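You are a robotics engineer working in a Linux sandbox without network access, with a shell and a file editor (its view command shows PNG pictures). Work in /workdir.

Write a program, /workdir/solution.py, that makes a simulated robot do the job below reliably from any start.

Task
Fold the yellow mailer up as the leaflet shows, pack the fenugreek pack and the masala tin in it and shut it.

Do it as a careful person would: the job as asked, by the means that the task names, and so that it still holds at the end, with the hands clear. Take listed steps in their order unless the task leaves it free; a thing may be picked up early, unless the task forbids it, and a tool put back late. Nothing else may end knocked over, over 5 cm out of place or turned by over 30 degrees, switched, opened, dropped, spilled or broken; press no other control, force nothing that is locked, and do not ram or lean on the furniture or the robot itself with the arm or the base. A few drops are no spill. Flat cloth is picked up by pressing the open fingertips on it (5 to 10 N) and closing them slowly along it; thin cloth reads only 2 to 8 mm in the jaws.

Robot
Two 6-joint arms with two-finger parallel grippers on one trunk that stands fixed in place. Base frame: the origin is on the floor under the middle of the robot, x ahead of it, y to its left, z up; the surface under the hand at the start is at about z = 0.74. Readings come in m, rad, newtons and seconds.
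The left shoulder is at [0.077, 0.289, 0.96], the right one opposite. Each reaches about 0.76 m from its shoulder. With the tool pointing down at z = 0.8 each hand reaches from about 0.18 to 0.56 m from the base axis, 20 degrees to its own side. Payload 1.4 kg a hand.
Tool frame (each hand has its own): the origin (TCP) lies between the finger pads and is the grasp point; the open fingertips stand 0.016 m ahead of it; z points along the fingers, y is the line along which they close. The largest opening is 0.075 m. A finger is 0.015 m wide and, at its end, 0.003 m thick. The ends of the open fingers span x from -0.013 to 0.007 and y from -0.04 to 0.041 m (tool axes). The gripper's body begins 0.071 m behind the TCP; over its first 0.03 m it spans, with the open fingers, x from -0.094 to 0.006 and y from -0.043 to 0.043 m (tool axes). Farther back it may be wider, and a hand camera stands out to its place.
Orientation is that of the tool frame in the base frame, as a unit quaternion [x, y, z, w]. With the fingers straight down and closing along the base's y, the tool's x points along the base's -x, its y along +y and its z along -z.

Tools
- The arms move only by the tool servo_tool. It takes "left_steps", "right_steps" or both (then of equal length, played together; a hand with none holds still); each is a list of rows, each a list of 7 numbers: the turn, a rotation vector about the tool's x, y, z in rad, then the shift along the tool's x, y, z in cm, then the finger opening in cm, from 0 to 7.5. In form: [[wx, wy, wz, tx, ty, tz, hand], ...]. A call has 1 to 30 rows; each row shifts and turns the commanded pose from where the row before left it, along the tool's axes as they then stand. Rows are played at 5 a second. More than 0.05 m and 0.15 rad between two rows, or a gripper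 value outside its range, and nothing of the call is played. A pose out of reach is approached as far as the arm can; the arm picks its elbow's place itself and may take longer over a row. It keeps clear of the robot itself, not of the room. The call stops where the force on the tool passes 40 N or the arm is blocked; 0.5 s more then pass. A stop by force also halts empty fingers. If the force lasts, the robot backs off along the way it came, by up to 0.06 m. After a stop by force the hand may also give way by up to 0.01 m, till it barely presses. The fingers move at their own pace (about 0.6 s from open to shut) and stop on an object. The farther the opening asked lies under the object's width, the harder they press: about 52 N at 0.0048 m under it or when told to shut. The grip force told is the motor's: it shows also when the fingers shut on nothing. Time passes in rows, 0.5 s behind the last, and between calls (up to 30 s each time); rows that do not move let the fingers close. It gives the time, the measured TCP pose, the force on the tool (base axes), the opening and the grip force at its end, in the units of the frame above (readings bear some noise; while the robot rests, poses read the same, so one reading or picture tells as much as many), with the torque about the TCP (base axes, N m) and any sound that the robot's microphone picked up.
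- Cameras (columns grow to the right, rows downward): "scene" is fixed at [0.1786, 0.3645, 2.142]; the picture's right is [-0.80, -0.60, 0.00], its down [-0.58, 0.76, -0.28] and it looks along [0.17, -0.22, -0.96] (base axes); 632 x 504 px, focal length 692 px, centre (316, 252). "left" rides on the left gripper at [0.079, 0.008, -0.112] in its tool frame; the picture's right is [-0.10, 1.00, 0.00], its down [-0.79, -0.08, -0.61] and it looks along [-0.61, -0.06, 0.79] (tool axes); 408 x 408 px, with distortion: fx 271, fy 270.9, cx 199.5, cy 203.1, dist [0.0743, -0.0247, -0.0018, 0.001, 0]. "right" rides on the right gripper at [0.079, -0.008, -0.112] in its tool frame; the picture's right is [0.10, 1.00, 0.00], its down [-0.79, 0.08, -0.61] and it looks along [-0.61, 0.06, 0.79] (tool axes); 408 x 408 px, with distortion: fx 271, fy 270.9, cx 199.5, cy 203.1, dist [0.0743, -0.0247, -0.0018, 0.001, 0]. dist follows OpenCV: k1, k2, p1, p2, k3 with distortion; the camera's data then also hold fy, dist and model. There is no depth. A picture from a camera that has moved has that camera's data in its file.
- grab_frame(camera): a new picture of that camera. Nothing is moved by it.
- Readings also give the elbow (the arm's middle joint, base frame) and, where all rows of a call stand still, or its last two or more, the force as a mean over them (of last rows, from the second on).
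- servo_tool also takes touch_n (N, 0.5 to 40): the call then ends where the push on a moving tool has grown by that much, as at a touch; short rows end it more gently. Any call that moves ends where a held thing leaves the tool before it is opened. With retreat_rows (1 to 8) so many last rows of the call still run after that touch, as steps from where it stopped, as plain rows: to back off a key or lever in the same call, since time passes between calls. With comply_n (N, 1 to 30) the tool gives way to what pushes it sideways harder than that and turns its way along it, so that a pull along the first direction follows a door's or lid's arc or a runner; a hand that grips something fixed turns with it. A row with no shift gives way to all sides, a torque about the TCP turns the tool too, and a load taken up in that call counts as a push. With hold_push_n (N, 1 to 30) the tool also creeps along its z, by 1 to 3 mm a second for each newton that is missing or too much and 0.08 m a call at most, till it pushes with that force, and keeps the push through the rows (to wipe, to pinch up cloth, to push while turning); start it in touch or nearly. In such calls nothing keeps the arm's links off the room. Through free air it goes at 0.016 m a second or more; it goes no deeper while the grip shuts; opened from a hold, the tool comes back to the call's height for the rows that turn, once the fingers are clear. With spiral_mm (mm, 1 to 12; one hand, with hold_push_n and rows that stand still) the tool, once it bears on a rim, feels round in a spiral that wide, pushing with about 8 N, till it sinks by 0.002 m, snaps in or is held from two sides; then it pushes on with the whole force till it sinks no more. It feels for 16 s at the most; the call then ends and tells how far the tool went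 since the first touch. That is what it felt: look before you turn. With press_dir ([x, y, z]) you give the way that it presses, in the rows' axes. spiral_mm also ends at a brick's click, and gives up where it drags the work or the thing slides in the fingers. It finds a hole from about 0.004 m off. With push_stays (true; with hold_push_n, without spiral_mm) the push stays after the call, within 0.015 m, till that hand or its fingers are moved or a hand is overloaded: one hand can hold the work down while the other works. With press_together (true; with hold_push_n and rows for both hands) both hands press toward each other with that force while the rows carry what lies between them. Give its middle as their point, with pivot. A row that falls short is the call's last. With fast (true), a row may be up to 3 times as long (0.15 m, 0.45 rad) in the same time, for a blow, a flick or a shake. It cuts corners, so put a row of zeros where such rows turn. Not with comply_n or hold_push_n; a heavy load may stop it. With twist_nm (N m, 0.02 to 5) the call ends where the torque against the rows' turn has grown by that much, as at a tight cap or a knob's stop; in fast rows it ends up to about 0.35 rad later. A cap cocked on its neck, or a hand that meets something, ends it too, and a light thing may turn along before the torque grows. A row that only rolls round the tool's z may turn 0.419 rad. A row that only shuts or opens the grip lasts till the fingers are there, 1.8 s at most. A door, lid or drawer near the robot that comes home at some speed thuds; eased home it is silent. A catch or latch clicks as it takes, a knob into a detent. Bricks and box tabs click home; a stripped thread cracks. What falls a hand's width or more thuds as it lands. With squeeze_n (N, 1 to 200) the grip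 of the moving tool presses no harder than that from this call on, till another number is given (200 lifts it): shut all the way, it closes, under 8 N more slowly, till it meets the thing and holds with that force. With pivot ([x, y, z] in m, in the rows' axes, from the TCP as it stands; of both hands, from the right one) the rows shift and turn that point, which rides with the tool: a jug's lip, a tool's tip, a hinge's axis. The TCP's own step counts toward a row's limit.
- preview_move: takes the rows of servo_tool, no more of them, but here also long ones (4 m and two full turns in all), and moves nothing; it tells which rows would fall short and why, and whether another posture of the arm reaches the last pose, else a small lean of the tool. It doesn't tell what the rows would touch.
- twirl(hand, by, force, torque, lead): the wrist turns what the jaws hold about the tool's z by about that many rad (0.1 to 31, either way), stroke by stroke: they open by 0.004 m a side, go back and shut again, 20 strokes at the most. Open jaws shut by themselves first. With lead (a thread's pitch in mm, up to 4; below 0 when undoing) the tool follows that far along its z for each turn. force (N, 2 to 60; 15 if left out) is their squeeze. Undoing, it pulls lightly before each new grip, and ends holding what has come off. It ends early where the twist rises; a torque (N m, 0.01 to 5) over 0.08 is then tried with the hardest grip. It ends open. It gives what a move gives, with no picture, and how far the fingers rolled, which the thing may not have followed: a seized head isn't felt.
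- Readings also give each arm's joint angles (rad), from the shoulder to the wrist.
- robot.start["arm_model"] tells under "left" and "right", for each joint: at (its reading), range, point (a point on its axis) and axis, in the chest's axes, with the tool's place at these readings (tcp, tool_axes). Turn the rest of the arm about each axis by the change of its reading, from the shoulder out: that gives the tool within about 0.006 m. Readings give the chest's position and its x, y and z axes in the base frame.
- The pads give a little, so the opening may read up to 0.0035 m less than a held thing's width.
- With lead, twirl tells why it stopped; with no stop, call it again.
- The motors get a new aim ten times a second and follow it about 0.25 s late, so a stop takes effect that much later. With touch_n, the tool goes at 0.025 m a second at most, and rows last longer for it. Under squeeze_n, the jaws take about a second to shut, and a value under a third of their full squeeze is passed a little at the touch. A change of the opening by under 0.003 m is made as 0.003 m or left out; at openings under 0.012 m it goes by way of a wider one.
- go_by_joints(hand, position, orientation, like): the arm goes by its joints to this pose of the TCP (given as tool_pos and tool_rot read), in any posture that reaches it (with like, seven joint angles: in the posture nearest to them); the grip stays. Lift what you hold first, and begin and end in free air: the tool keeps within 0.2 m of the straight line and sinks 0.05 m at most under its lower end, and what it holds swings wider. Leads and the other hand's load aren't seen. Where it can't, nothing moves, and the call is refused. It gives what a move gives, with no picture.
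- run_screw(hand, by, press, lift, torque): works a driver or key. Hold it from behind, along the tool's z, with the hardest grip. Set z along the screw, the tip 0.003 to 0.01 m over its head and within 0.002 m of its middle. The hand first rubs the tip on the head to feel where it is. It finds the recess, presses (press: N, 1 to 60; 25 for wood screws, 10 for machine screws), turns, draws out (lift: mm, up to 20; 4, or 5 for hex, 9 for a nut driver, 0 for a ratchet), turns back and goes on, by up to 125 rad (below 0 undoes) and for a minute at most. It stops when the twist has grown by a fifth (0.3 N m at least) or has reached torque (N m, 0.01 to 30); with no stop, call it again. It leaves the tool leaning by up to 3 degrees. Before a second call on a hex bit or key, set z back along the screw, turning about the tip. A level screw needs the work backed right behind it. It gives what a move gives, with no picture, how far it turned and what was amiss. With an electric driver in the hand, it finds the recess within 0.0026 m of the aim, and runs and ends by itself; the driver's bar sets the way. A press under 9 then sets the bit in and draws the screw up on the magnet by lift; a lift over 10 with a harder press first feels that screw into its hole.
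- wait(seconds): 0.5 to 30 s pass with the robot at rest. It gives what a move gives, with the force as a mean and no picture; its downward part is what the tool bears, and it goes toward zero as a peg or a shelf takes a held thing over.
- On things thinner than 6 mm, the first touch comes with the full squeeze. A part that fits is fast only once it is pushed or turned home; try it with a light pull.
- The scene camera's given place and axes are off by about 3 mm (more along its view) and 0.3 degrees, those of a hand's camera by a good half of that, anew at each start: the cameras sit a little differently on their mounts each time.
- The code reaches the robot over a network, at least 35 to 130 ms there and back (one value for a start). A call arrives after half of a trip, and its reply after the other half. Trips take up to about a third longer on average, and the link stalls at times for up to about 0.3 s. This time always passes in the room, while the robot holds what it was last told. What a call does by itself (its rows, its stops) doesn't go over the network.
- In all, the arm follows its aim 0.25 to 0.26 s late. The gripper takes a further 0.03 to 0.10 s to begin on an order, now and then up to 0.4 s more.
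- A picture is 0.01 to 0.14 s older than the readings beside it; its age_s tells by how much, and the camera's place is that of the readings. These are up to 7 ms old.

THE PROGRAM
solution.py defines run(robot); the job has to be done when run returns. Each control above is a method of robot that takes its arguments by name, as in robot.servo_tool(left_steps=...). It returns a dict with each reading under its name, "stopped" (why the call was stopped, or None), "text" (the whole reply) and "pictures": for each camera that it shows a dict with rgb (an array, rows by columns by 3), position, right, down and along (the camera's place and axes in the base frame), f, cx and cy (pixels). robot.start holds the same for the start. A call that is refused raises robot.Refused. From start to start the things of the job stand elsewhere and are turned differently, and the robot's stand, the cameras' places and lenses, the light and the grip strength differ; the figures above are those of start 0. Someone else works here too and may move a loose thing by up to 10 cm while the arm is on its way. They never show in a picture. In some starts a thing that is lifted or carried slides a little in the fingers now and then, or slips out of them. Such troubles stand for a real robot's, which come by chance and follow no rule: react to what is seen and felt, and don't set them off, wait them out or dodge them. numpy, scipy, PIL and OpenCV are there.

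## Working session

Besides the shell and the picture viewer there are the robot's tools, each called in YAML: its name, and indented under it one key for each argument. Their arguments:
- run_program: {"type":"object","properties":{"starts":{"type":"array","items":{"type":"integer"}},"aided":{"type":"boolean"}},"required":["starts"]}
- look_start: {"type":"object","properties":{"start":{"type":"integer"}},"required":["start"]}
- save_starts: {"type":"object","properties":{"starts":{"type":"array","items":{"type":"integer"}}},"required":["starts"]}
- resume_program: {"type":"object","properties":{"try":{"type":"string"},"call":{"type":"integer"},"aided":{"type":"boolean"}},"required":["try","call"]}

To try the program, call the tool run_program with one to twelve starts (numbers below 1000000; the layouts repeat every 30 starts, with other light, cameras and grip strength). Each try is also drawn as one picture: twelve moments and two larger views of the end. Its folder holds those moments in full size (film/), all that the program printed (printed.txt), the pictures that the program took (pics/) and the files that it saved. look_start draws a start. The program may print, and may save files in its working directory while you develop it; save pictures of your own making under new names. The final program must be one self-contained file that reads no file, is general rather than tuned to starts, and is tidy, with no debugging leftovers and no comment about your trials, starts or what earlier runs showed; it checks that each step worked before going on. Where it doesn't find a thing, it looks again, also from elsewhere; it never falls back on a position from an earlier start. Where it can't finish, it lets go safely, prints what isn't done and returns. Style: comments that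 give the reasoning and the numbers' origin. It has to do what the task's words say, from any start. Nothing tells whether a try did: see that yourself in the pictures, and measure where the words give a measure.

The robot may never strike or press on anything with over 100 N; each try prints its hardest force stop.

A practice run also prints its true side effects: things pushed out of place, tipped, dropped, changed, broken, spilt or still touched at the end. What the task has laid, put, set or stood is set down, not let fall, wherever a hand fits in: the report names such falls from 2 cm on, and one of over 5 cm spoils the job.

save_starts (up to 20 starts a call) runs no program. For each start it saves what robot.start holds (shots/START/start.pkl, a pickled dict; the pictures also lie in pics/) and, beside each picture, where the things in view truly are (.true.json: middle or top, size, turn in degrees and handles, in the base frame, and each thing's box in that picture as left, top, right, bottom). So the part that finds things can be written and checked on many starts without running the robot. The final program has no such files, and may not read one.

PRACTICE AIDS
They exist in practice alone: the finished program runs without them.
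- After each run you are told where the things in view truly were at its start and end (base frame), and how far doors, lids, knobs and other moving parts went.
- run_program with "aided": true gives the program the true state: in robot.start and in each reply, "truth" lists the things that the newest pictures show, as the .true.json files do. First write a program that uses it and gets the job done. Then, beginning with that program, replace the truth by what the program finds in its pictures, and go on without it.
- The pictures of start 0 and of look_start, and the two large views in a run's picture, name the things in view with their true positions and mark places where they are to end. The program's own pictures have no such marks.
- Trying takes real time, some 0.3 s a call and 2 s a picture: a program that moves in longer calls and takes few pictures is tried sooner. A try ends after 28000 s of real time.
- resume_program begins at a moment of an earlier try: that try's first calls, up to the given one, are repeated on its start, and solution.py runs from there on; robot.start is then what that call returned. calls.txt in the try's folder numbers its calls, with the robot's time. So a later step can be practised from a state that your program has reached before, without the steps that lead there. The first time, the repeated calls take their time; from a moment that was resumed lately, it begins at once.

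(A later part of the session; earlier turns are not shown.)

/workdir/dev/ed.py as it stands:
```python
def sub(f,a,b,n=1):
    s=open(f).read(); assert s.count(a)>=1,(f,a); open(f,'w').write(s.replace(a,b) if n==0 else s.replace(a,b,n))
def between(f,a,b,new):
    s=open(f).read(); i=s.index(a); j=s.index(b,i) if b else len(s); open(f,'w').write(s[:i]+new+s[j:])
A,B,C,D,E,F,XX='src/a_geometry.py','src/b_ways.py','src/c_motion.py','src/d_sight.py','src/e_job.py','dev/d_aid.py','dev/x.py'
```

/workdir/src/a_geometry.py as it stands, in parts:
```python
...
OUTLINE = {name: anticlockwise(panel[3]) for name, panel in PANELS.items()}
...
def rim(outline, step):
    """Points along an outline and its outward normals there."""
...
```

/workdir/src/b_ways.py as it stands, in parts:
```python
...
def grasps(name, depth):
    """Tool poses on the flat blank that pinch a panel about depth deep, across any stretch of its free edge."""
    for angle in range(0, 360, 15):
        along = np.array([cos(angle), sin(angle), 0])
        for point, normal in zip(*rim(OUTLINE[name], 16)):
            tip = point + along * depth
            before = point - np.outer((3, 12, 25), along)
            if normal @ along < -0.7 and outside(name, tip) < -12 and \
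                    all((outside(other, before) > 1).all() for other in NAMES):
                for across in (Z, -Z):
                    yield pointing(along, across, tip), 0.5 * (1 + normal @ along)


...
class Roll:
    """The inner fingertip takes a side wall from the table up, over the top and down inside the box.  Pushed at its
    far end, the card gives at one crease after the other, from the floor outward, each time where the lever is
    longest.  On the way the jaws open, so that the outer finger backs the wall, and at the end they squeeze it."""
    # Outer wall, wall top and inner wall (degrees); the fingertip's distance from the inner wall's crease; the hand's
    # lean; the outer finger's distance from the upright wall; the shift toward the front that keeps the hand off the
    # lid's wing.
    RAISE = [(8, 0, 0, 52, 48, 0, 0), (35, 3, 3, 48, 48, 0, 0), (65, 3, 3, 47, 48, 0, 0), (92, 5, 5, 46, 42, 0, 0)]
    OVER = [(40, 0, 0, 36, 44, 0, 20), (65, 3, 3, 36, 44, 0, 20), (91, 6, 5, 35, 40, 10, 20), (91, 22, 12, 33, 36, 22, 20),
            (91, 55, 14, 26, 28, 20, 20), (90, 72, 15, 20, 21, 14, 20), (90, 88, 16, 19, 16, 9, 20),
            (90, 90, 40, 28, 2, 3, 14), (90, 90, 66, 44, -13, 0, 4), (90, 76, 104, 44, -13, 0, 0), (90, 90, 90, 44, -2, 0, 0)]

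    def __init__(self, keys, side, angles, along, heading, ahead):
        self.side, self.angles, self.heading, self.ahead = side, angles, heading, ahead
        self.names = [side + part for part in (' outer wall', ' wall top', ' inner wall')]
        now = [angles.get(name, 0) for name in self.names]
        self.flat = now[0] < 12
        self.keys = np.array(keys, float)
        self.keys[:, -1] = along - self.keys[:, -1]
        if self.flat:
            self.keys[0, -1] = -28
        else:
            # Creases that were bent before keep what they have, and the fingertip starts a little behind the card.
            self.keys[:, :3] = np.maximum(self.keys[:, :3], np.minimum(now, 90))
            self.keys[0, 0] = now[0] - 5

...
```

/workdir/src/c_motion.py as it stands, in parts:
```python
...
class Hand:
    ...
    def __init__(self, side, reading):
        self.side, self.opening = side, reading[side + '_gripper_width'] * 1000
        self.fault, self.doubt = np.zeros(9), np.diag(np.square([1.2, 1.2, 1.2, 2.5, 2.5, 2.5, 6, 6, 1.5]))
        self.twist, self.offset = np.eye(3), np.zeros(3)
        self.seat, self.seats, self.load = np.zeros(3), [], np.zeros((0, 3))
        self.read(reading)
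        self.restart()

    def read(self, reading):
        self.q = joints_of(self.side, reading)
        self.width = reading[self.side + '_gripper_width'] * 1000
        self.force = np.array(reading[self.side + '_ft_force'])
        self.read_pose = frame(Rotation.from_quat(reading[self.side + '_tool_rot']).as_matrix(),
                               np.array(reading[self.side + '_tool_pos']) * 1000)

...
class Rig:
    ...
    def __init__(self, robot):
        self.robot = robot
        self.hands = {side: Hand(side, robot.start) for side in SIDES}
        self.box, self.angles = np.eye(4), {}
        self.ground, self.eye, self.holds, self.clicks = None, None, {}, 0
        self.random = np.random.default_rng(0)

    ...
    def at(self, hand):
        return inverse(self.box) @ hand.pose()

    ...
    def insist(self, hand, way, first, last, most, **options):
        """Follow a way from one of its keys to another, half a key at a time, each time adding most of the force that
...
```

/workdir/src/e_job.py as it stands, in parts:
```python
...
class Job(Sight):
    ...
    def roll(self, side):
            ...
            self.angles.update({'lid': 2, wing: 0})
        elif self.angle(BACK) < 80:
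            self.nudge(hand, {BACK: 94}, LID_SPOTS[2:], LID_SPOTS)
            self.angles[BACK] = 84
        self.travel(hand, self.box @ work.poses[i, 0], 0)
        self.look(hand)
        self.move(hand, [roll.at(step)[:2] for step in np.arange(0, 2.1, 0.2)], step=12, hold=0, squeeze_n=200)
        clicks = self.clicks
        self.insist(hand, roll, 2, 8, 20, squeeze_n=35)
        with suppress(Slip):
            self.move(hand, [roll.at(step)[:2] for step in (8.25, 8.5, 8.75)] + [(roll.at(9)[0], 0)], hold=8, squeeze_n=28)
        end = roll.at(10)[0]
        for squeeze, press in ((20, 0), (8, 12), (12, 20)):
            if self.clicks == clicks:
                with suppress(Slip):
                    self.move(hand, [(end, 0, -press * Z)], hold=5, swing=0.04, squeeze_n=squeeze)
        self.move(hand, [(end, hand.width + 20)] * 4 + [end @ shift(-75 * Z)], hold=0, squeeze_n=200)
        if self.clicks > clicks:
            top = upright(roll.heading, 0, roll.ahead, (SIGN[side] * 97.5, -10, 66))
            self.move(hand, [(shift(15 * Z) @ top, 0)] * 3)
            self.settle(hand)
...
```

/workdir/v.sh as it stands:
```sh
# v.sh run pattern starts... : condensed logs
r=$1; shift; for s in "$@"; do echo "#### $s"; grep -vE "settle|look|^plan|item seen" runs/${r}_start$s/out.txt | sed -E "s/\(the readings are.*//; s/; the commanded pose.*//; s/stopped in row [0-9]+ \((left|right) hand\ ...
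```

```bash
cd /workdir; for s in 1 9; do echo "#### $s"; awk '/right wall not locked 0/{exit} 1' runs/083_start$s/out.txt | grep -v -E "settle|look|^plan|engaged|levered" | sed -E "s/\(the readings are.*//; s/; the commanded pose.*//; s/stopped in row [0-9]+ \((left|right) hand\): //; s/ F -?[0-9]+ -?[0-9]+ -?[0-9]+//; s/ B\([^)]*\)//; s/== t=[0-9]+ \[[^]]*\]/==/; s/^[0-9]+ [lr] -?[0-9]+ -?[0-9]+ -?[0-9]+ w[0-9]+//" | tr '\n' ';' | sed 's/;--/\n--/g' | cut -c1-330; done
```

```text
#### 1
9 ==
-- back wall not lifted 0; BW=62 RBE=-5; BW=39 RBE=-3; tilt2 ROW=-5 BW=29; tilt7 ROW=0 BW=28 RBE=-1;48 == tilt28
-- lid not lifted 0; BW=101 L=8; BW=49 L=1;64 == 
-- front wall not lifted 0;82 !! ['the held thing left the tool; tilt2 RFE=5 ROW=2 BW=47; RFE=0 ROW=0 BW=43 L=-1; tilt1 FW=43 RFE=-2; tilt4 FW=21 RFE=3 ROW=4; RFE=1 ROW=0;100 ==
-- front wall not lifted 1; FW=60; FW=38; FW=32;120 ==
-- front wall not lifted 2; FW=55; FW=32;140 !! ['the force on the tool passed its limit at 40 N ; FW=44;the left arm was stopped: the force on the tool passed its limit at 40 N ;141 !! ['the held thing left the tool; FW=51;TROUBLE the left arm was stopped: the held thing left the tool; tilt9 FW=32;148 ==
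-- front wall not lifted 3; FW=52; FW=32;163 !! ['the force on the tool passed its limit at 40 N ;the left arm was stopped: the force on the tool passed its limit at 40 N ; FW=41; FW=35; FW=74; FW=52; FW=43;175 ==
-- front wall not up 0;drag [391. 191. -78.] [ 420.  200. -105.]; FW=39; tilt1 FW=77; FW=43;186 ==; FW=78; FW=138 RFE=-4 LFE=-4;193 wait RFE=-7 LFE=-7; FW=91 RFE=-1 LFE=-1; FW=83;199 ==
-- back wall not up 0; LBE=-2 RLW=14;207 wait RBE=-5 LBE=-5; BW=80 RBE=-1 LBE=-1 RLW=2;214 == 
-- left front ear not in 0; L=1; FW=76 LFE=143; LFE=85;231 == 
-- left back ear not in 0;drag [ 433.  193. -103.] [420. 160. -85.]; tilt1 FW=81; BW=78;243 ==; BW=71 LBE=132; LBE=78;258 == 
-- right front ear not in 0; FW=76 RFE=138; RFE=82;273 == 
-- right back ear not in 0; BW=66 RBE=139; RBE=82;288 == 
-- right wall not lifted 0; FW=89; tilt18 FW=70; FW=89 ROW=4 RWT=2 RIW=2; RFE=89 ROW=87 RWT=7 RIW=6 RBE=88; RFE=85 ROW=47 RWT=1 RIW=1 RBE=82; FW=83 RFE=82;309 ==
-- left wall not lifted 0; FW=86; tilt12 FW=75; FW=86 LOW=5 BW=68 LWT=3 LIW=2; LFE=89 LOW=87 LWT=7 LBE=88 LIW=6; LFE=85 ROW=45 LOW=47 LWT=1 LBE=78 LIW=1; FW=80;330 ==;
#### 9
9 ==
-- back wall not lifted 0; BW=63 LBE=-2; BW=39 LBE=0; BW=29;26 ==
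-- lid not lifted 0; BW=101 L=8; BW=48 L=1;41 == 
-- front wall not lifted 0; tilt1 FW=42 LOW=-4 LFE=-6 LWT=3; tilt3 FW=22 LFE=-4; tilt2 FW=19 BW=45 LOW=-6; tilt10 LOW=-9 LFE=-9 LWT=1;60 == tilt26 FW=20 LOW=1 LFE=1
-- front wall not lifted 1; BW=42;69 !! ['the force on the tool passed its limit at 40 N ;the left arm was stopped: the force on the tool passed its limit at 40 N ; FW=24;72 !! ["left hand out of reach, approached as far as the arm can: row 1 (row 1: the arm can't take that pose from this posture; short by 0.0 m and 0.07 rad)"];
-- front wall not lifted 2; FW=60; FW=38; FW=32;97 ==
-- front wall not lifted 3; FW=33; FW=74; FW=52; FW=44; FW=42;113 ==
-- front wall not up 0;drag [ 339.  120. -131.] [ 380.  120. -125.]; FW=76; FW=43;125 ==; FW=76; FW=138 RFE=-4 LFE=-4;132 wait RFE=-7 LFE=-7; FW=91 RFE=-1 LFE=-1; FW=83;139 ==
-- back wall not up 0; BW=119 LBE=-4 L=17;148 wait LBE=-6; BW=81 LBE=-1 L=6;155 == 
-- left front ear not in 0; FW=76 LFE=138; LFE=82;171 == 
-- left back ear not in 0;drag [ 387.  108. -126.] [ 340.  120. -105.]; tilt1 FW=79 BW=78;182 ==; BW=70 LBE=140; LBE=83;197 ==
-- right front ear not in 0;drag [ 339.  123. -104.] [420. 160. -95.];209 ==; FW=75 RFE=137; RFE=82;224 == 
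-- right back ear not in 0; BW=63 RBE=139; RBE=83;239 == 
-- right wall not lifted 0;drag [414. 157. -96.] [420. 200. -95.]; tilt1 FW=79;251 ==; FW=88 BW=66; tilt17 FW=70; FW=88 ROW=6 RWT=3 RIW=2; ROW=88 RFE=89 RWT=7 RBE=89 RIW=7; ROW=47 RFE=84 RWT=1 RBE=83 RIW=1; FW=83 BW=67 RFE=82;270 ==
-- left wall not lifted 0; FW=86 ROW=46; tilt12 FW=75; FW=87 RFE=83 LOW=5 LWT=3 LIW=2; LOW=86 LFE=89 LBE=88 LWT=7 LIW=7; LOW=47 LFE=83 LBE=83 LWT=1 LIW=1; FW=82 RFE=82;291 ==;
```

```bash
cd /workdir; f() { grep -v -E "settle|look" | sed -E "s/\(the readings are.*//; s/; the commanded pose.*//; s/stopped in row [0-9]+ \((left|right) hand\): //" | cut -c1-110; }; awk '/wall not locked 0/{p=1} /pack not packed/{exit} p' runs/081_start0/out.txt | f | head -64; echo; awk '/left wall not locked 0/{p=1} /pack not packed/{exit} p' runs/083_start9/out.txt | f
```

```text
-- left wall not locked 0
plan 1.07 left room 9 [74 -69 75 h3 l45,-2] [-192 -20 59 h-67 l-37,-31]
341 r 49 -68 48 F 2 -3 2 w44 
342 r 55 -64 41 F -1 -1 13 w3 B(1 -2 0) FW=87
nudge ('left wing', (-134, 195)) [-134 57 133 h0 l-0,-10]
345 l -132 53 136 F -0 1 1 w0 
346 l -131 86 131 F -1 -6 -1 w0 L=-5 LLW=-8
348 l -133 63 184 F -0 -1 -1 w0 L=-1 LLW=-1
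351 l -111 -20 101 F -2 0 3 w25 LOW=90 LFE=90 LBE=90 LWT=5 LIW=4
352 l -112 -18 92 F -2 0 3 w41 LWT=9 LIW=8
353 l -108 -17 87 F -2 -0 3 w55 LWT=18 LIW=13
354 l -101 -17 78 F -2 -0 4 w59 LWT=36
355 l -99 -17 69 F -0 1 4 w59 LWT=50
356 l -103 -16 66 F 0 -0 2 w54 LOW=86 LWT=66
357 l -107 -16 62 F 0 -1 1 w44 LOW=77 LFE=88 LBE=87 LWT=88 LIW=11
358 l -102 -16 61 F -1 -2 4 w41 LOW=80 LBE=91
359 l -97 -17 59 F -1 -3 6 w39 LOW=83 LBE=98
360 l -89 -17 57 F -1 -5 10 w36 LOW=90 LFE=90 LBE=111 LWT=85 LIW=15
361 l -103 -18 38 F 1 -1 1 w33 LBE=89 LWT=96 LIW=62
362 l -103 -15 36 F 1 -3 3 w36 LWT=98
363 l -101 -8 28 F 1 -3 4 w36 LIW=63
364 l -105 -4 29 F -1 -4 13 w15 LWT=69 LIW=111
365 l -101 -3 28 F 0 0 6 w9 
366 !! ['heard: click, click']
366 l -100 -7 19 F 0 1 14 w10 LWT=81 LIW=100
367 !! ['the force on the tool passed its limit at 40 N 
368 l -105 -26 5 F 0 -0 5 w30 BW=87
TROUBLE the left arm was stopped: the force on the tool passed its limit at 40 N 
369 l -105 -37 49 F 0 3 -0 w50 
370 r 86 -61 69 F -1 3 0 w22 B(2 2 -1)
375 == t=879 [438. 161. -83.] B(4 -0 0)
```

```bash
cd /workdir; f() { grep -v -E "settle|look" | sed -E "s/\(the readings are.*//; s/; the commanded pose.*//; s/stopped in row [0-9]+ \((left|right) hand\): //" | cut -c1-110; }; cat runs/081_start0/out.txt | f | head -50;  for s in 2 4 6 7 12; do echo "#### $s"; awk '/right wall not locked 0/{p=1} p&&/^--/&&n++{exit} p' runs/083_start$s/out.txt | f | sed -E 's/^[0-9]+ //; s/ F (-?[0-9]+) (-?[0-9]+) (-?[0-9]+)/ F\3/; s/ B\([^)]*\)//' | grep -A40 '^plan' | tr '\n' ';' | cut -c1-1250; echo; done
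```

```text
drag [376. 153. -87.] [400. 160. -75.]
373 r 73 -69 42 F -1 1 2 w43 FW=83 RFE=80 LFE=83 ROW=46 LOW=48 BW=70 RBE=83 LBE=80 L=10 RLW=7
380 == t=938 [398. 158. -76.] B(1 -2 -1)
plan 0.06 right room 5 [-86 -69 78 h178 l-30,-3] [190 -20 62 h-118 l33,-38]
385 l -73 -73 38 F 1 -2 12 w3 B(-0 -6 0) FW=87 RFE=84
nudge ('flap', (78, 265)) [78 124 195 h-74 l72,-10]
389 r 82 36 191 F -1 5 -1 w0 LOW=46 BW=91 LBE=87 L=13
391 r 125 113 191 F -0 6 -1 w0 BW=83 LBE=80
394 r 110 -18 95 F 2 -3 1 w25 RFE=90 ROW=90 RWT=6 RIW=5 RBE=90
395 r 104 -19 92 F 3 -4 3 w41 RWT=14 RIW=12
396 r 102 -19 86 F 3 -3 2 w56 RWT=21 RIW=13
397 r 96 -18 80 F 3 -4 3 w59 RWT=35
398 r 91 -18 74 F 2 -3 3 w59 RWT=48
399 r 89 -18 72 F 2 -3 5 w51 RWT=54
400 r 89 -17 70 F 2 -3 4 w46 RWT=60
401 r 97 -18 62 F 1 -3 2 w42 ROW=81 RWT=85 RIW=12 RBE=88
402 r 95 -18 62 F 2 -4 4 w37 RBE=90
403 r 88 -17 60 F 2 -5 6 w37 ROW=89 RBE=105
404 r 89 -16 59 F 4 -7 9 w34 RWT=73 RIW=36
405 r 94 -9 28 F 2 -3 3 w34 RWT=93 RIW=62 RBE=90
406 r 98 -6 23 F 2 -4 2 w34 RIW=69
407 r 102 -2 26 F 0 -0 4 w15 B(-1 2 1) RWT=71 RIW=109
409 !! ['heard: click, click']
409 r 98 -4 18 F 1 0 15 w10 B(-1 2 1) RWT=80 RIW=101 LBE=83
421 l -86 -61 86 F 1 -1 -1 w40 B(-5 0 0) LOW=44
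426 == t=1023 [390. 161. -76.] B(-5 0 0) BW=87 L=11
drag [390. 161. -76.] [ 400.  200. -105.]
430 r 67 -66 41 F -0 1 4 w3 LFE=85
436 == t=1044 [ 399.  202. -105.] B(-2 -1 0)
plan 1.06 left room 9 [74 -65 76 h3 l45,-2] [-192 -20 60 h-67 l-37,-31]
nudge ('left wing', (-134, 210)) [-134 37 145 h0 l-0,-10]
444 l -132 76 140 F 2 -7 -1 w0 BW=85 LBE=81 LLW=-8 L=1
446 l -134 42 187 F 1 -1 -1 w0 BW=87 LLW=-1 L=6
449 l -109 -24 94 F -4 1 -0 w26 LFE=90 LOW=90 LWT=5 LIW=4 LBE=90
450 l -102 -26 90 F -6 1 0 w41 LWT=14 LIW=12
451 l -101 -25 84 F -5 1 3 w56 LWT=21
452 l -98 -22 75 F -4 1 2 w58 LWT=36
453 l -98 -19 68 F -2 1 3 w59 LWT=49
454 l -98 -18 66 F -3 2 4 w54 LWT=55
455 l -102 -18 63 F -2 2 2 w45 LOW=83 LWT=72
456 l -102 -18 59 F -3 1 2 w42 LOW=80 LWT=86
457 l -101 -18 57 F -2 2 2 w39 LWT=92
458 l -100 -17 59 F -3 -2 7 w36 LIW=10
459 l -98 -16 56 F -2 -5 13 w33 LWT=74 LIW=43
460 l -91 -6 31 F 0 -1 3 w36 LOW=88 LWT=87 LIW=62
461 l -97 -3 26 F 1 -0 4 w36 LWT=98
462 l -102 -2 25 F 1 -6 12 w14 B(0 2 -1) LOW=90 LWT=72 LIW=108
464 !! ['heard: click, click']
464 l -101 -6 13 F -1 1 13 w10 B(0 2 -1) BW=89 LWT=81 LIW=99
473 l -95 -19 60 F 0 0 17 w0 B(0 2 -1) LWT=92 LIW=88
#### 2
plan 0.38 right room 5 [-86 -71 78 h178 l-30,-3] [192 -20 59 h-118 l33,-38];l -70 -72 40 F2 w44 ;l -75 -70 36 F9 w2 LOW=44 FW=86 LFE=82 RFE=82;nudge ('flap', (78, 265)) [78 174 174 h63 l65,-20];r 79 174 178 F0 w0 ;r 86 71 181 F-3 w0 tilt5 BW=88 LBE=84 FW=91 LFE=88 L=2 RBE=84;r 124 149 163 F-2 w0 BW=77 LOW=42 LBE=82 FW=86 LFE=82 RBE=81;r 111 -21 97 F1 w25 ROW=90 RBE=90 RFE=90 RWT=4 RIW=4;r 113 -18 92 F1 w42 RWT=8 RIW=6;r 114 -16 85 F2 w56 RWT=12 RIW=10;r 106 -15 78 F2 w59 RBE=92 RWT=30 RIW=13;r 99 -15 70 F5 w59 RBE=95 RWT=48;r 97 -16 70 F4 w54 RWT=54;r 95 -15 68 F4 w44 RBE=96 RWT=62;r 95 -15 67 F5 w41 ROW=88 RBE=94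 RWT=68;r 93 -15 66 F6 w38 RIW=20;r 95 -14 56 F6 w36 ROW=90 RWT=52 RIW=67;r 93 -13 49 F4 w33 ROW=88 RBE=89 RWT=50 RIW=83;r 93 -11 43 F6 w34 RWT=45 RIW=100;r 95 -8 37 F9 w36 RIW=107;r 96 -2 39 F6 w23 ROW=90 RBE=91 RWT=46 RIW=115;r 97 -1 40 F8 w11 RWT=52 RIW=123;!! ['the arm was blocked;r 98 -5 6 F1 w10 BW=82 RWT=59 RIW=120;TROUBLE the right arm was stopped: the arm was blocked;r 91 -32 37 F-1 w30 RBE=89 RWT=48 RIW=102;l -96 -67 76 F-3 w23 ROW=88;== t=991 [420. 194. -81.] FW=84 LFE=80 ROW=52 RFE=82 RWT=35 RIW=71;

#### 4
plan 0.13 right room 5 [-86 -70 78 h178 l-30,-3] [191 -20 61 h-118 l33,-38];l -67 -72 43 F1 w44 ;l -71 -69 38 F11 w3 LFE=84 FW=87 RFE=84;nudge ('flap', (78, 265)) [78 166 176 h-83 l65,-20];r 76 164 172 F-0 w0 ;r 82 58 188 F-2 w0 tilt1 LOW=44 LBE=87 BW=91 L=2;r 123 146 173 F-0 w0 LBE=82 BW=80;r 112 -19 98 F1 w25 RIW=4 RWT=5 RFE=90 ROW=90 RBE=90;r 115 -17 91 F1 w41 RIW=7 RWT=8;r 115 -15 84 F2 w56 RIW=11 RWT=14;r 105 -15 78 F3 w58 RWT=32;r 99 -15 70 F3 w58 RWT=47 RBE=93;r 97 -15 68 F5 w52 RWT=55;r 96 -15 68 F4 w45 RWT=60;r 96 -15 65 F4 w42 RWT=66;r 96 -16 62 F4 w37 RIW=16 RWT=77 ROW=86 RBE=91;r 93 -15 57 F6 w37 RIW=34 RWT=71 ROW=90 RBE=98;r 97 -16 43 F4 w34 RIW=71 ROW=88 RBE=90;r 98 -16 30 F2 w34 RIW=87 RWT=68;r 102 -12 22 F2 w37 RIW=96;r 104 -3 23 F1 w15 RIW=117 RWT=63 ROW=90;r 101 -3 22 F4 w9 RIW=119 RWT=61;r 103 -7 11 F11 w9 BW=83;r 103 -8 7 F11 w9 RIW=117 RWT=62;r 100 -41 76 F0 w29 RIW=71 RWT=39 RFE=86 ROW=59 RBE=84;l -87 -57 89 F-0 w26 LFE=79 FW=80 RIW=72 RFE=81 ROW=56;== t=970 [395. 163. -75.] RIW=70 ROW=52 BW=79 L=1;

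#### 6
plan -0.04 right room 5 [-101 -69 78 h178 l-30,-3] [191 -20 61 h-118 l33,-38];l -83 -72 40 F2 w44 ;l -86 -67 38 F11 w3 LFE=76 LOW=29 FW=85 RFE=80;nudge ('flap', (78, 265)) [78 140 190 h-0 l65,-20];r 79 137 197 F1 w0 ;r 84 36 191 F0 w0 tilt1 LOW=24 L=14 BW=88;r 124 119 188 F-1 w0 LOW=27 L=10 BW=83;r 113 -18 97 F1 w28 RFE=89 RIW=3 RBE=88 RWT=14 ROW=86;r 114 -19 89 F2 w43 ROW=89;r 114 -16 84 F1 w56 RIW=6 RBE=90 RWT=18;r 106 -15 79 F4 w59 RIW=12 RWT=31;r 100 -15 71 F4 w59 RBE=93 RWT=50;r 97 -15 68 F4 w54 RWT=58;r 99 -15 64 F5 w44 RBE=88 RWT=78 ROW=83;r 99 -15 65 F6 w41 ;r 96 -15 64 F7 w38 RIW=19 RBE=91 ROW=85;r 92 -13 60 F8 w36 RIW=39 RBE=100 RWT=68 ROW=90;r 102 -15 36 F4 w33 RIW=90 RBE=89 RWT=72 ROW=89;r 106 -17 26 F3 w36 RIW=99;r 106 -12 20 F2 w36 RIW=103;r 101 -1 21 F2 w16 RIW=114 RWT=66 ROW=90;r 99 -3 20 F-0 w9 RIW=116 RWT=63;r 102 -7 12 F12 w9 RIW=113 RWT=67;r 102 -8 8 F12 w9;r 101 -43 76 F-0 w29 RFE=86 RIW=68 RBE=84 RWT=43 ROW=63;l -101 -55 87 F-2 w26 LOW=35 FW=83 RFE=82 RIW=71 RBE=82 ROW=56;== t=989 [400. 199. -76.] RIW=67;

#### 7
plan 0.06 right room 5 [-86 -69 78 h178 l-30,-3] [188 -20 65 h-118 l33,-38];l -66 -73 37 F3 w44 ;l -70 -70 35 F11 w3 FW=86 LFE=82 LOW=45;nudge ('flap', (78, 265)) [78 160 179 h-83 l65,-20];r 75 158 183 F0 w0 ;r 82 60 189 F-2 w0 BW=90 LBE=87;r 121 137 175 F-1 w0 BW=80 LBE=82;r 109 -17 97 F1 w26 RWT=10 RBE=89 ROW=89 RFE=90;r 112 -14 91 F1 w42 RIW=4 RWT=12;r 108 -16 87 F3 w56 RIW=9 RWT=18;r 99 -15 81 F4 w58 RIW=13 RWT=32 RBE=91;r 93 -15 73 F3 w58 RWT=47;r 91 -16 73 F4 w52 RWT=51 RBE=93;r 91 -15 72 F4 w45 RWT=58 RBE=91;r 97 -15 66 F4 w42 RWT=80 RBE=89 ROW=80;r 93 -16 65 F5 w37 RBE=94 ROW=83;r 86 -15 63 F7 w37 RIW=16 RWT=76 RBE=108 ROW=90;r 89 -14 61 F11 w34 RIW=47 RWT=60 RBE=105;r 98 -12 22 F3 w34 RIW=96 RWT=65 RBE=89;r 102 -9 20 F1 w34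 RIW=102 BW=82;r 101 -2 23 F3 w16 RIW=117 RWT=63;r 99 -2 21 F2 w9 RIW=119 RWT=61;r 99 -6 16 F15 w9;r 99 -6 16 F15 w9 RIW=116 RWT=64;r 98 -43 74 F-0 w29 RIW=69 RWT=42 RBE=86 ROW=70 RFE=87;l -85 -58 85 F-2 w26 FW=80 RBE=84 ROW=61 RFE=83 LFE=81;== t=817 [397. 199. -75.] ROW=52 RFE=81 BW=80;

#### 12
plan 0.36 right room 5 [-86 -70 78 h178 l-30,-3] [191 -20 61 h-118 l33,-38];l -72 -74 39 F1 w44 ;l -75 -72 37 F12 w3 LFE=84 LOW=45 FW=87 RFE=84;nudge ('flap', (78, 265)) [78 174 173 h50 l65,-20];r 77 174 179 F0 w0 ;r 85 64 187 F-1 w0 tilt1 LBE=85 BW=89 L=3;r 122 151 173 F-1 w0 LBE=81 BW=75 L=0;r 112 -19 98 F0 w25 RFE=90 RWT=4 ROW=90 RBE=90;r 112 -17 93 F2 w41 RIW=6 RWT=8;r 113 -15 84 F2 w56 RIW=11 RWT=13 RBE=91;r 105 -15 79 F3 w59 RIW=13 RWT=28 RBE=93;r 98 -14 72 F3 w59 RWT=45 RBE=96;r 96 -14 71 F4 w52 RWT=51;r 94 -14 68 F5 w46 RWT=60 RBE=98;r 93 -14 69 F6 w41 RIW=15;r 91 -14 67 F6 w38 RIW=28 RWT=58;r 94 -15 57 F6 w38 RIW=75 RWT=42 RBE=94;r 91 -12 52 F7 w35 RIW=87 RWT=38 ROW=88 RBE=89;r 91 -10 50 F10 w36 RIW=97 RWT=34;r 93 -6 50 F14 w36 RIW=104 RWT=31;r 90 -1 52 F10 w29 RIW=110 RWT=28 ROW=90 RBE=92;r 92 -0 54 F12 w20 RIW=112 RWT=30;r 93 -2 47 F24 w20 RWT=36;r 93 -1 44 F22 w20 RIW=110 RWT=41;r 97 -41 79 F0 w40 RIW=73 RFE=87 RWT=34 ROW=68 RBE=84;l -90 -58 84 F-1 w26 LFE=76 FW=78 RIW=76 RFE=82 ROW=63;== t=903 [413. 198. -76.] RIW=66 RFE=79 RWT=31 ROW=52 BW=79;
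```

```bash
cd /workdir; c() { grep -v -E "settle|look|engaged|levered" | sed -E "s/\(the readings are.*//; s/; the commanded pose.*//; s/stopped in row [0-9]+ \((left|right) hand\): //; s/ F -?[0-9]+ -?[0-9]+ -?[0-9]+//; s/ B\([^)]*\)//; s/== t=[0-9]+ \[[^]]*\]/==/; s/^[0-9]+ [lr] -?[0-9]+ -?[0-9]+ -?[0-9]+ w[0-9]+//; s/^plan [^]]*\]//; s/drag.*/drag/; s/ [LR][FB]E=-?[0-9]\b//g" | tr '\n' ';' | sed 's/;--/\n--/g' | cut -c1-${1:-300}; }; for s in 1 2 3 4 6 7 9 12 17; do echo -n "#$s "; awk '/back wall not up 0/{p=1} /ear not in/{exit} p' runs/083_start$s/out.txt | c; echo; done; echo; cat runs/083_start14/out.txt | cut -c1-150 | tail -12; awk '/right wall not lifted 0/,0' runs/083_start17/out.txt | grep -v settle| cut -c1-130 | head -30; tail -3 runs/083_start17/out.txt
```

```text
#1 -- back wall not up 0; [138 174 83 h-82 l75,-0]; RLW=14;207 wait; BW=80 RLW=2;214 == ;

#2 -- back wall not up 0; [138 179 76 h-64 l54,10]; BW=44;198 == 
-- back wall not up 1; [138 173 84 h-42 l58,20]; RLW=17;206 wait; BW=80 RLW=6;213 == ;

#3 -- back wall not up 0; [138 178 77 h-82 l75,-0]; RLW=13;126 wait; BW=79 RLW=2;133 ==;

#4 -- back wall not up 0; [138 180 74 h-72 l72,10];219 == 
-- back wall not up 1; [138 180 73 h-82 l75,-0]; RLW=14;228 wait; BW=80 RLW=3;235 ==;

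#6 -- back wall not up 0; [138 177 78 h-68 l63,10]; L=0 BW=44;192 == 
-- back wall not up 1; [138 172 85 h-68 l63,10];207 == 
-- back wall not up 2; [78 222 127 h-66 l75,-0]; L=23;216 wait; L=10 BW=83;223 == ;

#7 -- back wall not up 0; [138 176 80 h-29 l38,30]; RLW=16;156 wait; RLW=6 BW=79 L=1;163 ==;

#9 -- back wall not up 0; [78 224 124 h-65 l45,30]; BW=119 L=17;148 wait; BW=81 L=6;155 == ;

#12 -- back wall not up 0; [138 175 80 h-82 l75,-0]; RLW=13;214 wait; BW=80 RLW=2;221 == ;

#17 -- back wall not up 0;drag; BW=40 L=-2;254 ==; [138 175 82 h-68 l63,10]; RLW=14;262 wait; BW=80 RLW=2;269 == L=1;


33 look r [-1.7  0.1  0.4  1.1  1.1 -6.8] 0.90 of 107
35 r 138 47 122 F -0 5 -2 w0 B(1 -3 -2) BW=80 RLW=28
37 r 178 153 72 F -3 4 -3 w0 B(1 -4 -3) BW=37 RLW=12
43 == t=88 [414. 346. -98.] B(1 -4 -3)
-- lid not lifted 1
plan 1.42 right room 33 [-80 -30 2 h0 l-15,-10] [140 175 79 h-91 l72,-10]
58 == t=122 [415. 346. -98.] 
-- lid not lifted 2
plan 1.40 right room 30 [-80 -30 2 h0 l-15,-10] [140 177 76 h-91 l72,-10]
65 r 133 21 120 F -4 3 -2 w0 BW=34
73 == t=154 [415. 346. -98.] 
TROUBLE lid not lifted
-- right wall not lifted 0
drag [394. 202. -84.] [420. 280. -85.]
347 l -31 -41 36 F 1 3 -0 w3 B(-73 27 -1) FW=81 BW=65 L=-0
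353 == t=777 [413. 277. -85.] B(2 -7 -0)
plan 1.95 right room 16 [-82 -74 79 h179 l-15,-3] [226 -28 5 h-94 l48,-5]
357 l -72 -74 35 F -2 -2 8 w3 B(-0 -12 -0) FW=89
360 l -74 -64 73 F 1 -1 -2 w3 B(0 -6 -0) tilt17 FW=70
365 l -73 -74 34 F 1 2 10 w3 B(0 -11 -0) FW=88 ROW=5 RWT=3 RIW=2
366 r 101 -0 111 F 4 -6 0 w17 B(-3 -7 2) ROW=1 RWT=24 RIW=-1
369 l -83 -64 84 F 1 0 -1 w26 B(-3 -8 2) FW=82 BW=68
374 == t=816 [393. 278. -83.] B(-3 -8 2)
-- right wall not lifted 1
plan 1.95 right room 16 [-82 -70 80 h179 l-15,-3] [226 -28 5 h-94 l48,-5]
378 l -71 -74 34 F -2 -1 12 w3 B(1 -9 0) FW=88
381 l -72 -65 74 F -1 0 -3 w3 B(1 -7 -1) tilt17 FW=70
385 l -70 -78 35 F -3 2 11 w3 B(2 -16 0) FW=89
386 r 102 0 110 F 4 -6 -1 w17 B(1 -15 0) RWT=28
389 l -85 -60 86 F 1 -1 -1 w26 B(1 -11 -1) FW=84
394 == t=858 [373. 274. -84.] B(1 -11 -1) BW=70
-- right wall not lifted 2
plan 1.95 right room 16 [-82 -68 80 h179 l-15,-3] [226 -28 5 h-94 l48,-5]
398 l -72 -72 36 F -1 -1 11 w3 B(0 -6 -0) FW=87
401 l -73 -66 74 F -1 -1 -2 w3 B(0 -7 -0) tilt17 FW=70
408 l -71 -76 36 F -1 2 12 w3 B(2 -14 -0) FW=89
412 l -84 -60 85 F 1 1 -2 w26 B(-1 -10 -2) FW=84
417 == t=903 [357. 273. -86.] B(-1 -10 -2)
-- left wall not lifted 0
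drag [357. 273. -86.] [380. 200. -85.]
428 == t=927 [377. 200. -85.] B(-0 -3 -0)
plan 1.88 left room 13 [82 -68 80 h1 l15,-3] [-226 -28 4 h-79 l-46,-15]
445 r 84 -63 81 F 2 -1 -1 w26 B(7 2 -2) FW=83 RFE=69
450 == t=970 [381. 192. -88.] B(7 2 -2)
TROUBLE right wall not lifted
```

```bash
cd /workdir; grep -B1 -A8 "right wall not locked 0" runs/083_start12/out.txt | cut -c1-120; for s in 2 12; do grep -oE "BW=[0-9]+" runs/083_start$s/out.txt | tr '\n' ' '; echo; done; python3 - <<'E'
exec(open('dev/ed.py').read())
between(B,"    OVER = [","    def __init__(self, keys, side",'''    OVER = [(40, 0, 0, 36, 44, 0, 20), (65, 3, 3, 36, 44, 0, 20), (91, 6, 5, 35, 40, 10, 20), (91, 22, 12, 33, 36, 22, 20),
            (91, 55, 14, 27, 28, 20, 20), (90, 70, 15, 23, 21, 18, 20), (78, 88, 10, 22, 18, 32, 20), (64, 99, 3, 22, 15, 48, 20),
            (50, 110, 0, 22, 15, 62, 20), (70, 86, 5, 22, 18, 40, 20), (90, 70, 10, 21, 20, 14, 20), (90, 88, 16, 19, 16, 9, 20),
            (90, 90, 40, 28, 2, 3, 14), (90, 90, 66, 44, -13, 0, 4), (90, 76, 104, 44, -13, 0, 0), (90, 90, 90, 44, -2, 0, 0)]

''')
sub(E,"self.insist(hand, roll, 2, 8, 20, squeeze_n=35)","self.insist(hand, roll, 2, 13, 20, squeeze_n=35)")
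sub(E,"for step in (8.25, 8.5, 8.75)] + [(roll.at(9)[0], 0)]","for step in (13.25, 13.5, 13.75)] + [(roll.at(14)[0], 0)]")
sub(E,"end = roll.at(10)[0]","end = roll.at(15)[0]")
sub(E,"((20, 0), (8, 12), (12, 20))","((20, 0), (12, 12), (30, 22))")
sub(B,"        for point, normal in zip(*rim(OUTLINE[name], 16)):\n            tip = point + along * depth\n","        for point, normal in zip(*rim(OUTLINE[name], 16)):\n            tip = point + along * depth\n")
E
```

```text
336 == t=792 [398. 158. -95.] B(5 -2 -2)
-- right wall not locked 0
drag [398. 158. -95.] [420. 200. -75.]
341 l 43 -73 35 F 1 -0 3 w44 
342 l 43 -69 35 F 0 -1 3 w3 B(0 -2 0)
343 l 19 -32 37 F -2 -3 0 w3 B(-42 19 19) tilt1
344 l 49 -70 85 F -0 -1 -1 w27 B(2 0 -1)
348 == t=826 [421. 198. -76.] B(2 0 -1)
plan 0.36 right room 5 [-86 -70 78 h178 l-30,-3] [191 -20 61 h-118 l33,-38]
351 l -72 -74 39 F -0 0 1 w44 
BW=63 BW=39 BW=29 BW=97 BW=45 BW=43 BW=41 BW=44 BW=80 BW=68 BW=62 BW=64 BW=66 BW=88 BW=77 BW=82 BW=80 BW=79 BW=91 BW=80 BW=82 BW=80 BW=78 BW=91 BW=80 BW=79 BW=72 BW=70 BW=90 BW=81 BW=71 
BW=16 BW=18 BW=101 BW=48 BW=44 BW=80 BW=77 BW=71 BW=63 BW=64 BW=66 BW=89 BW=75 BW=79 BW=91 BW=80 BW=73 BW=72 BW=90 BW=80 BW=82 BW=79 BW=77 BW=89 BW=80 
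```

```bash
cd /workdir; wc -l src/*.py dev/*.py; cat dev/x_main.py; cat dev/x.py; cat dev/z_run.py; cat mk.sh dd.sh v.sh
```

```text
   299 src/a_geometry.py
   370 src/b_ways.py
   277 src/c_motion.py
   338 src/d_sight.py
   526 src/e_job.py
    39 dev/base0.py
    10 dev/brief.py
    19 dev/cal.py
    96 dev/card.py
   121 dev/d_aid.py
    18 dev/dry.py
    26 dev/e1.py
     9 dev/e2.py
    20 dev/e3.py
     5 dev/ed.py
    12 dev/f1.py
    43 dev/feas.py
    29 dev/fita.py
    30 dev/fitc.py
    24 dev/fitc2.py
    13 dev/fitc3.py
    14 dev/fitk.py
   140 dev/geo.py
    36 dev/kin0.py
    26 dev/lab.py
    14 dev/lay.py
    22 dev/maps.py
    19 dev/ov.py
    28 dev/prim.py
    67 dev/rig1.py
    93 dev/rig2.py
   110 dev/rig3.py
   159 dev/rig4.py
   170 dev/rig5.py
    23 dev/show.py
     6 dev/t.py
    11 dev/top.py
    59 dev/vis0.py
     3 dev/x.py
    22 dev/x_main.py
    63 dev/x_roll.py
     5 dev/z_run.py
  3414 total
DRY={'back wall not lifted':{BACK:20},'front wall not lifted':{FRONT:42},'front wall not up':{FRONT:84},'lid not lifted':{BACK:46},
 'back wall not up':{BACK:85,'lid':8},'left front ear not in':{'left front ear':78,FRONT:70},'right front ear not in':{'right front ear':78},
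 'left back ear not in':{'left back ear':84,BACK:70},'right back ear not in':{'right back ear':84,BACK:65},
 'right wall not lifted':{'right outer wall':50,FRONT:83},'left wall not lifted':{'left outer wall':50},
 'right wall not locked':{'right outer wall':90,'right wall top':90,'right inner wall':90,'right front ear':90,'right back ear':90},
 'left wall not locked':{BACK:89,FRONT:89,'left outer wall':90,'left wall top':90,'left inner wall':90,'left front ear':90,'left back ear':90},
 PACK+' not packed':{PACK:1},TIN+' not packed':{TIN:1},'flap not bent':{'flap':53},'left wing not folded':{'left wing':88},'right wing not folded':{'right wing':88},'flap not folded':{'flap':104,'lid':27}}
def attempt(g,what,act,i):
    g.loud=g.verbose or 'locked' in what or 'flap not folded' in what
    act(i)
    if getattr(g,'dry',0): g.angles.update(DRY[what]); g.robot.ang.update(g.angles)
Job.attempt=attempt; Job.verbose=False
def closing(g):
    try: g.fold_flaps()
    except Trouble as e: note('TROUBLE',e)
    if g.angle('flap')>80: note('-- shut 0'); g.loud=True; g.shut()
def main(g):
    g.loud=False
    if g.robot.start['t']>100: return resumed(g)
    g.get_bearings()
    if getattr(g,'dry',0): g.box=lying(*find_blank(View(g.robot.start['pictures']['scene'],[Hand(h,g.robot.start) for h in SIDES]))[1])
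    g.raise_walls(); g.fold_ears(); g.lock_sides(); g.fill(); closing(g)
exec(open('/workdir/dev/x_main.py').read())
def resumed(g):
    g.load(81,655,0); g.verbose=True; closing(g)
def run(robot):
    g=Job(Spy(robot))
    try: main(g)
    except Trouble as e: note('TROUBLE',e); g.keep()
    finally: pickle.dump((robot.start,LOG),open('log.pkl','wb'))
cd /workdir; cat src/a_*.py src/b_*.py src/c_*.py src/d_*.py dev/d_aid.py src/e_*.py dev/z_run.py dev/x.py > solution.py; python3 dev/dry.py "$@" 2>&1 | grep -v '^ *[~^]' | tail -n ${N:-14}
cd /workdir; cat src/a_*.py src/b_*.py src/c_*.py src/d_*.py dev/d_aid.py src/e_*.py dev/z_run.py dev/x.py > solution.py
export OMP_NUM_THREADS=1 OPENBLAS_NUM_THREADS=1
echo "$@" | tr ' ' '\n' | xargs -P2 -I{} sh -c 'python3 dev/dry.py {} > /tmp/dry_{}.txt 2>&1'
for s in "$@"; do echo "#$s $(python3 dev/brief.py /tmp/dry_$s.txt)"; done
# v.sh run pattern starts... : condensed logs
r=$1; shift; for s in "$@"; do echo "#### $s"; grep -vE "settle|look|^plan|item seen" runs/${r}_start$s/out.txt | sed -E "s/\(the readings are.*//; s/; the commanded pose.*//; s/stopped in row [0-9]+ \((left|right) hand\): //; s/the force on the tool passed its limit at/LIMIT/" | grep -vE "${G:-^zzz}" | cut -c1-${W:-130} | head -${H:-60}; done
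```

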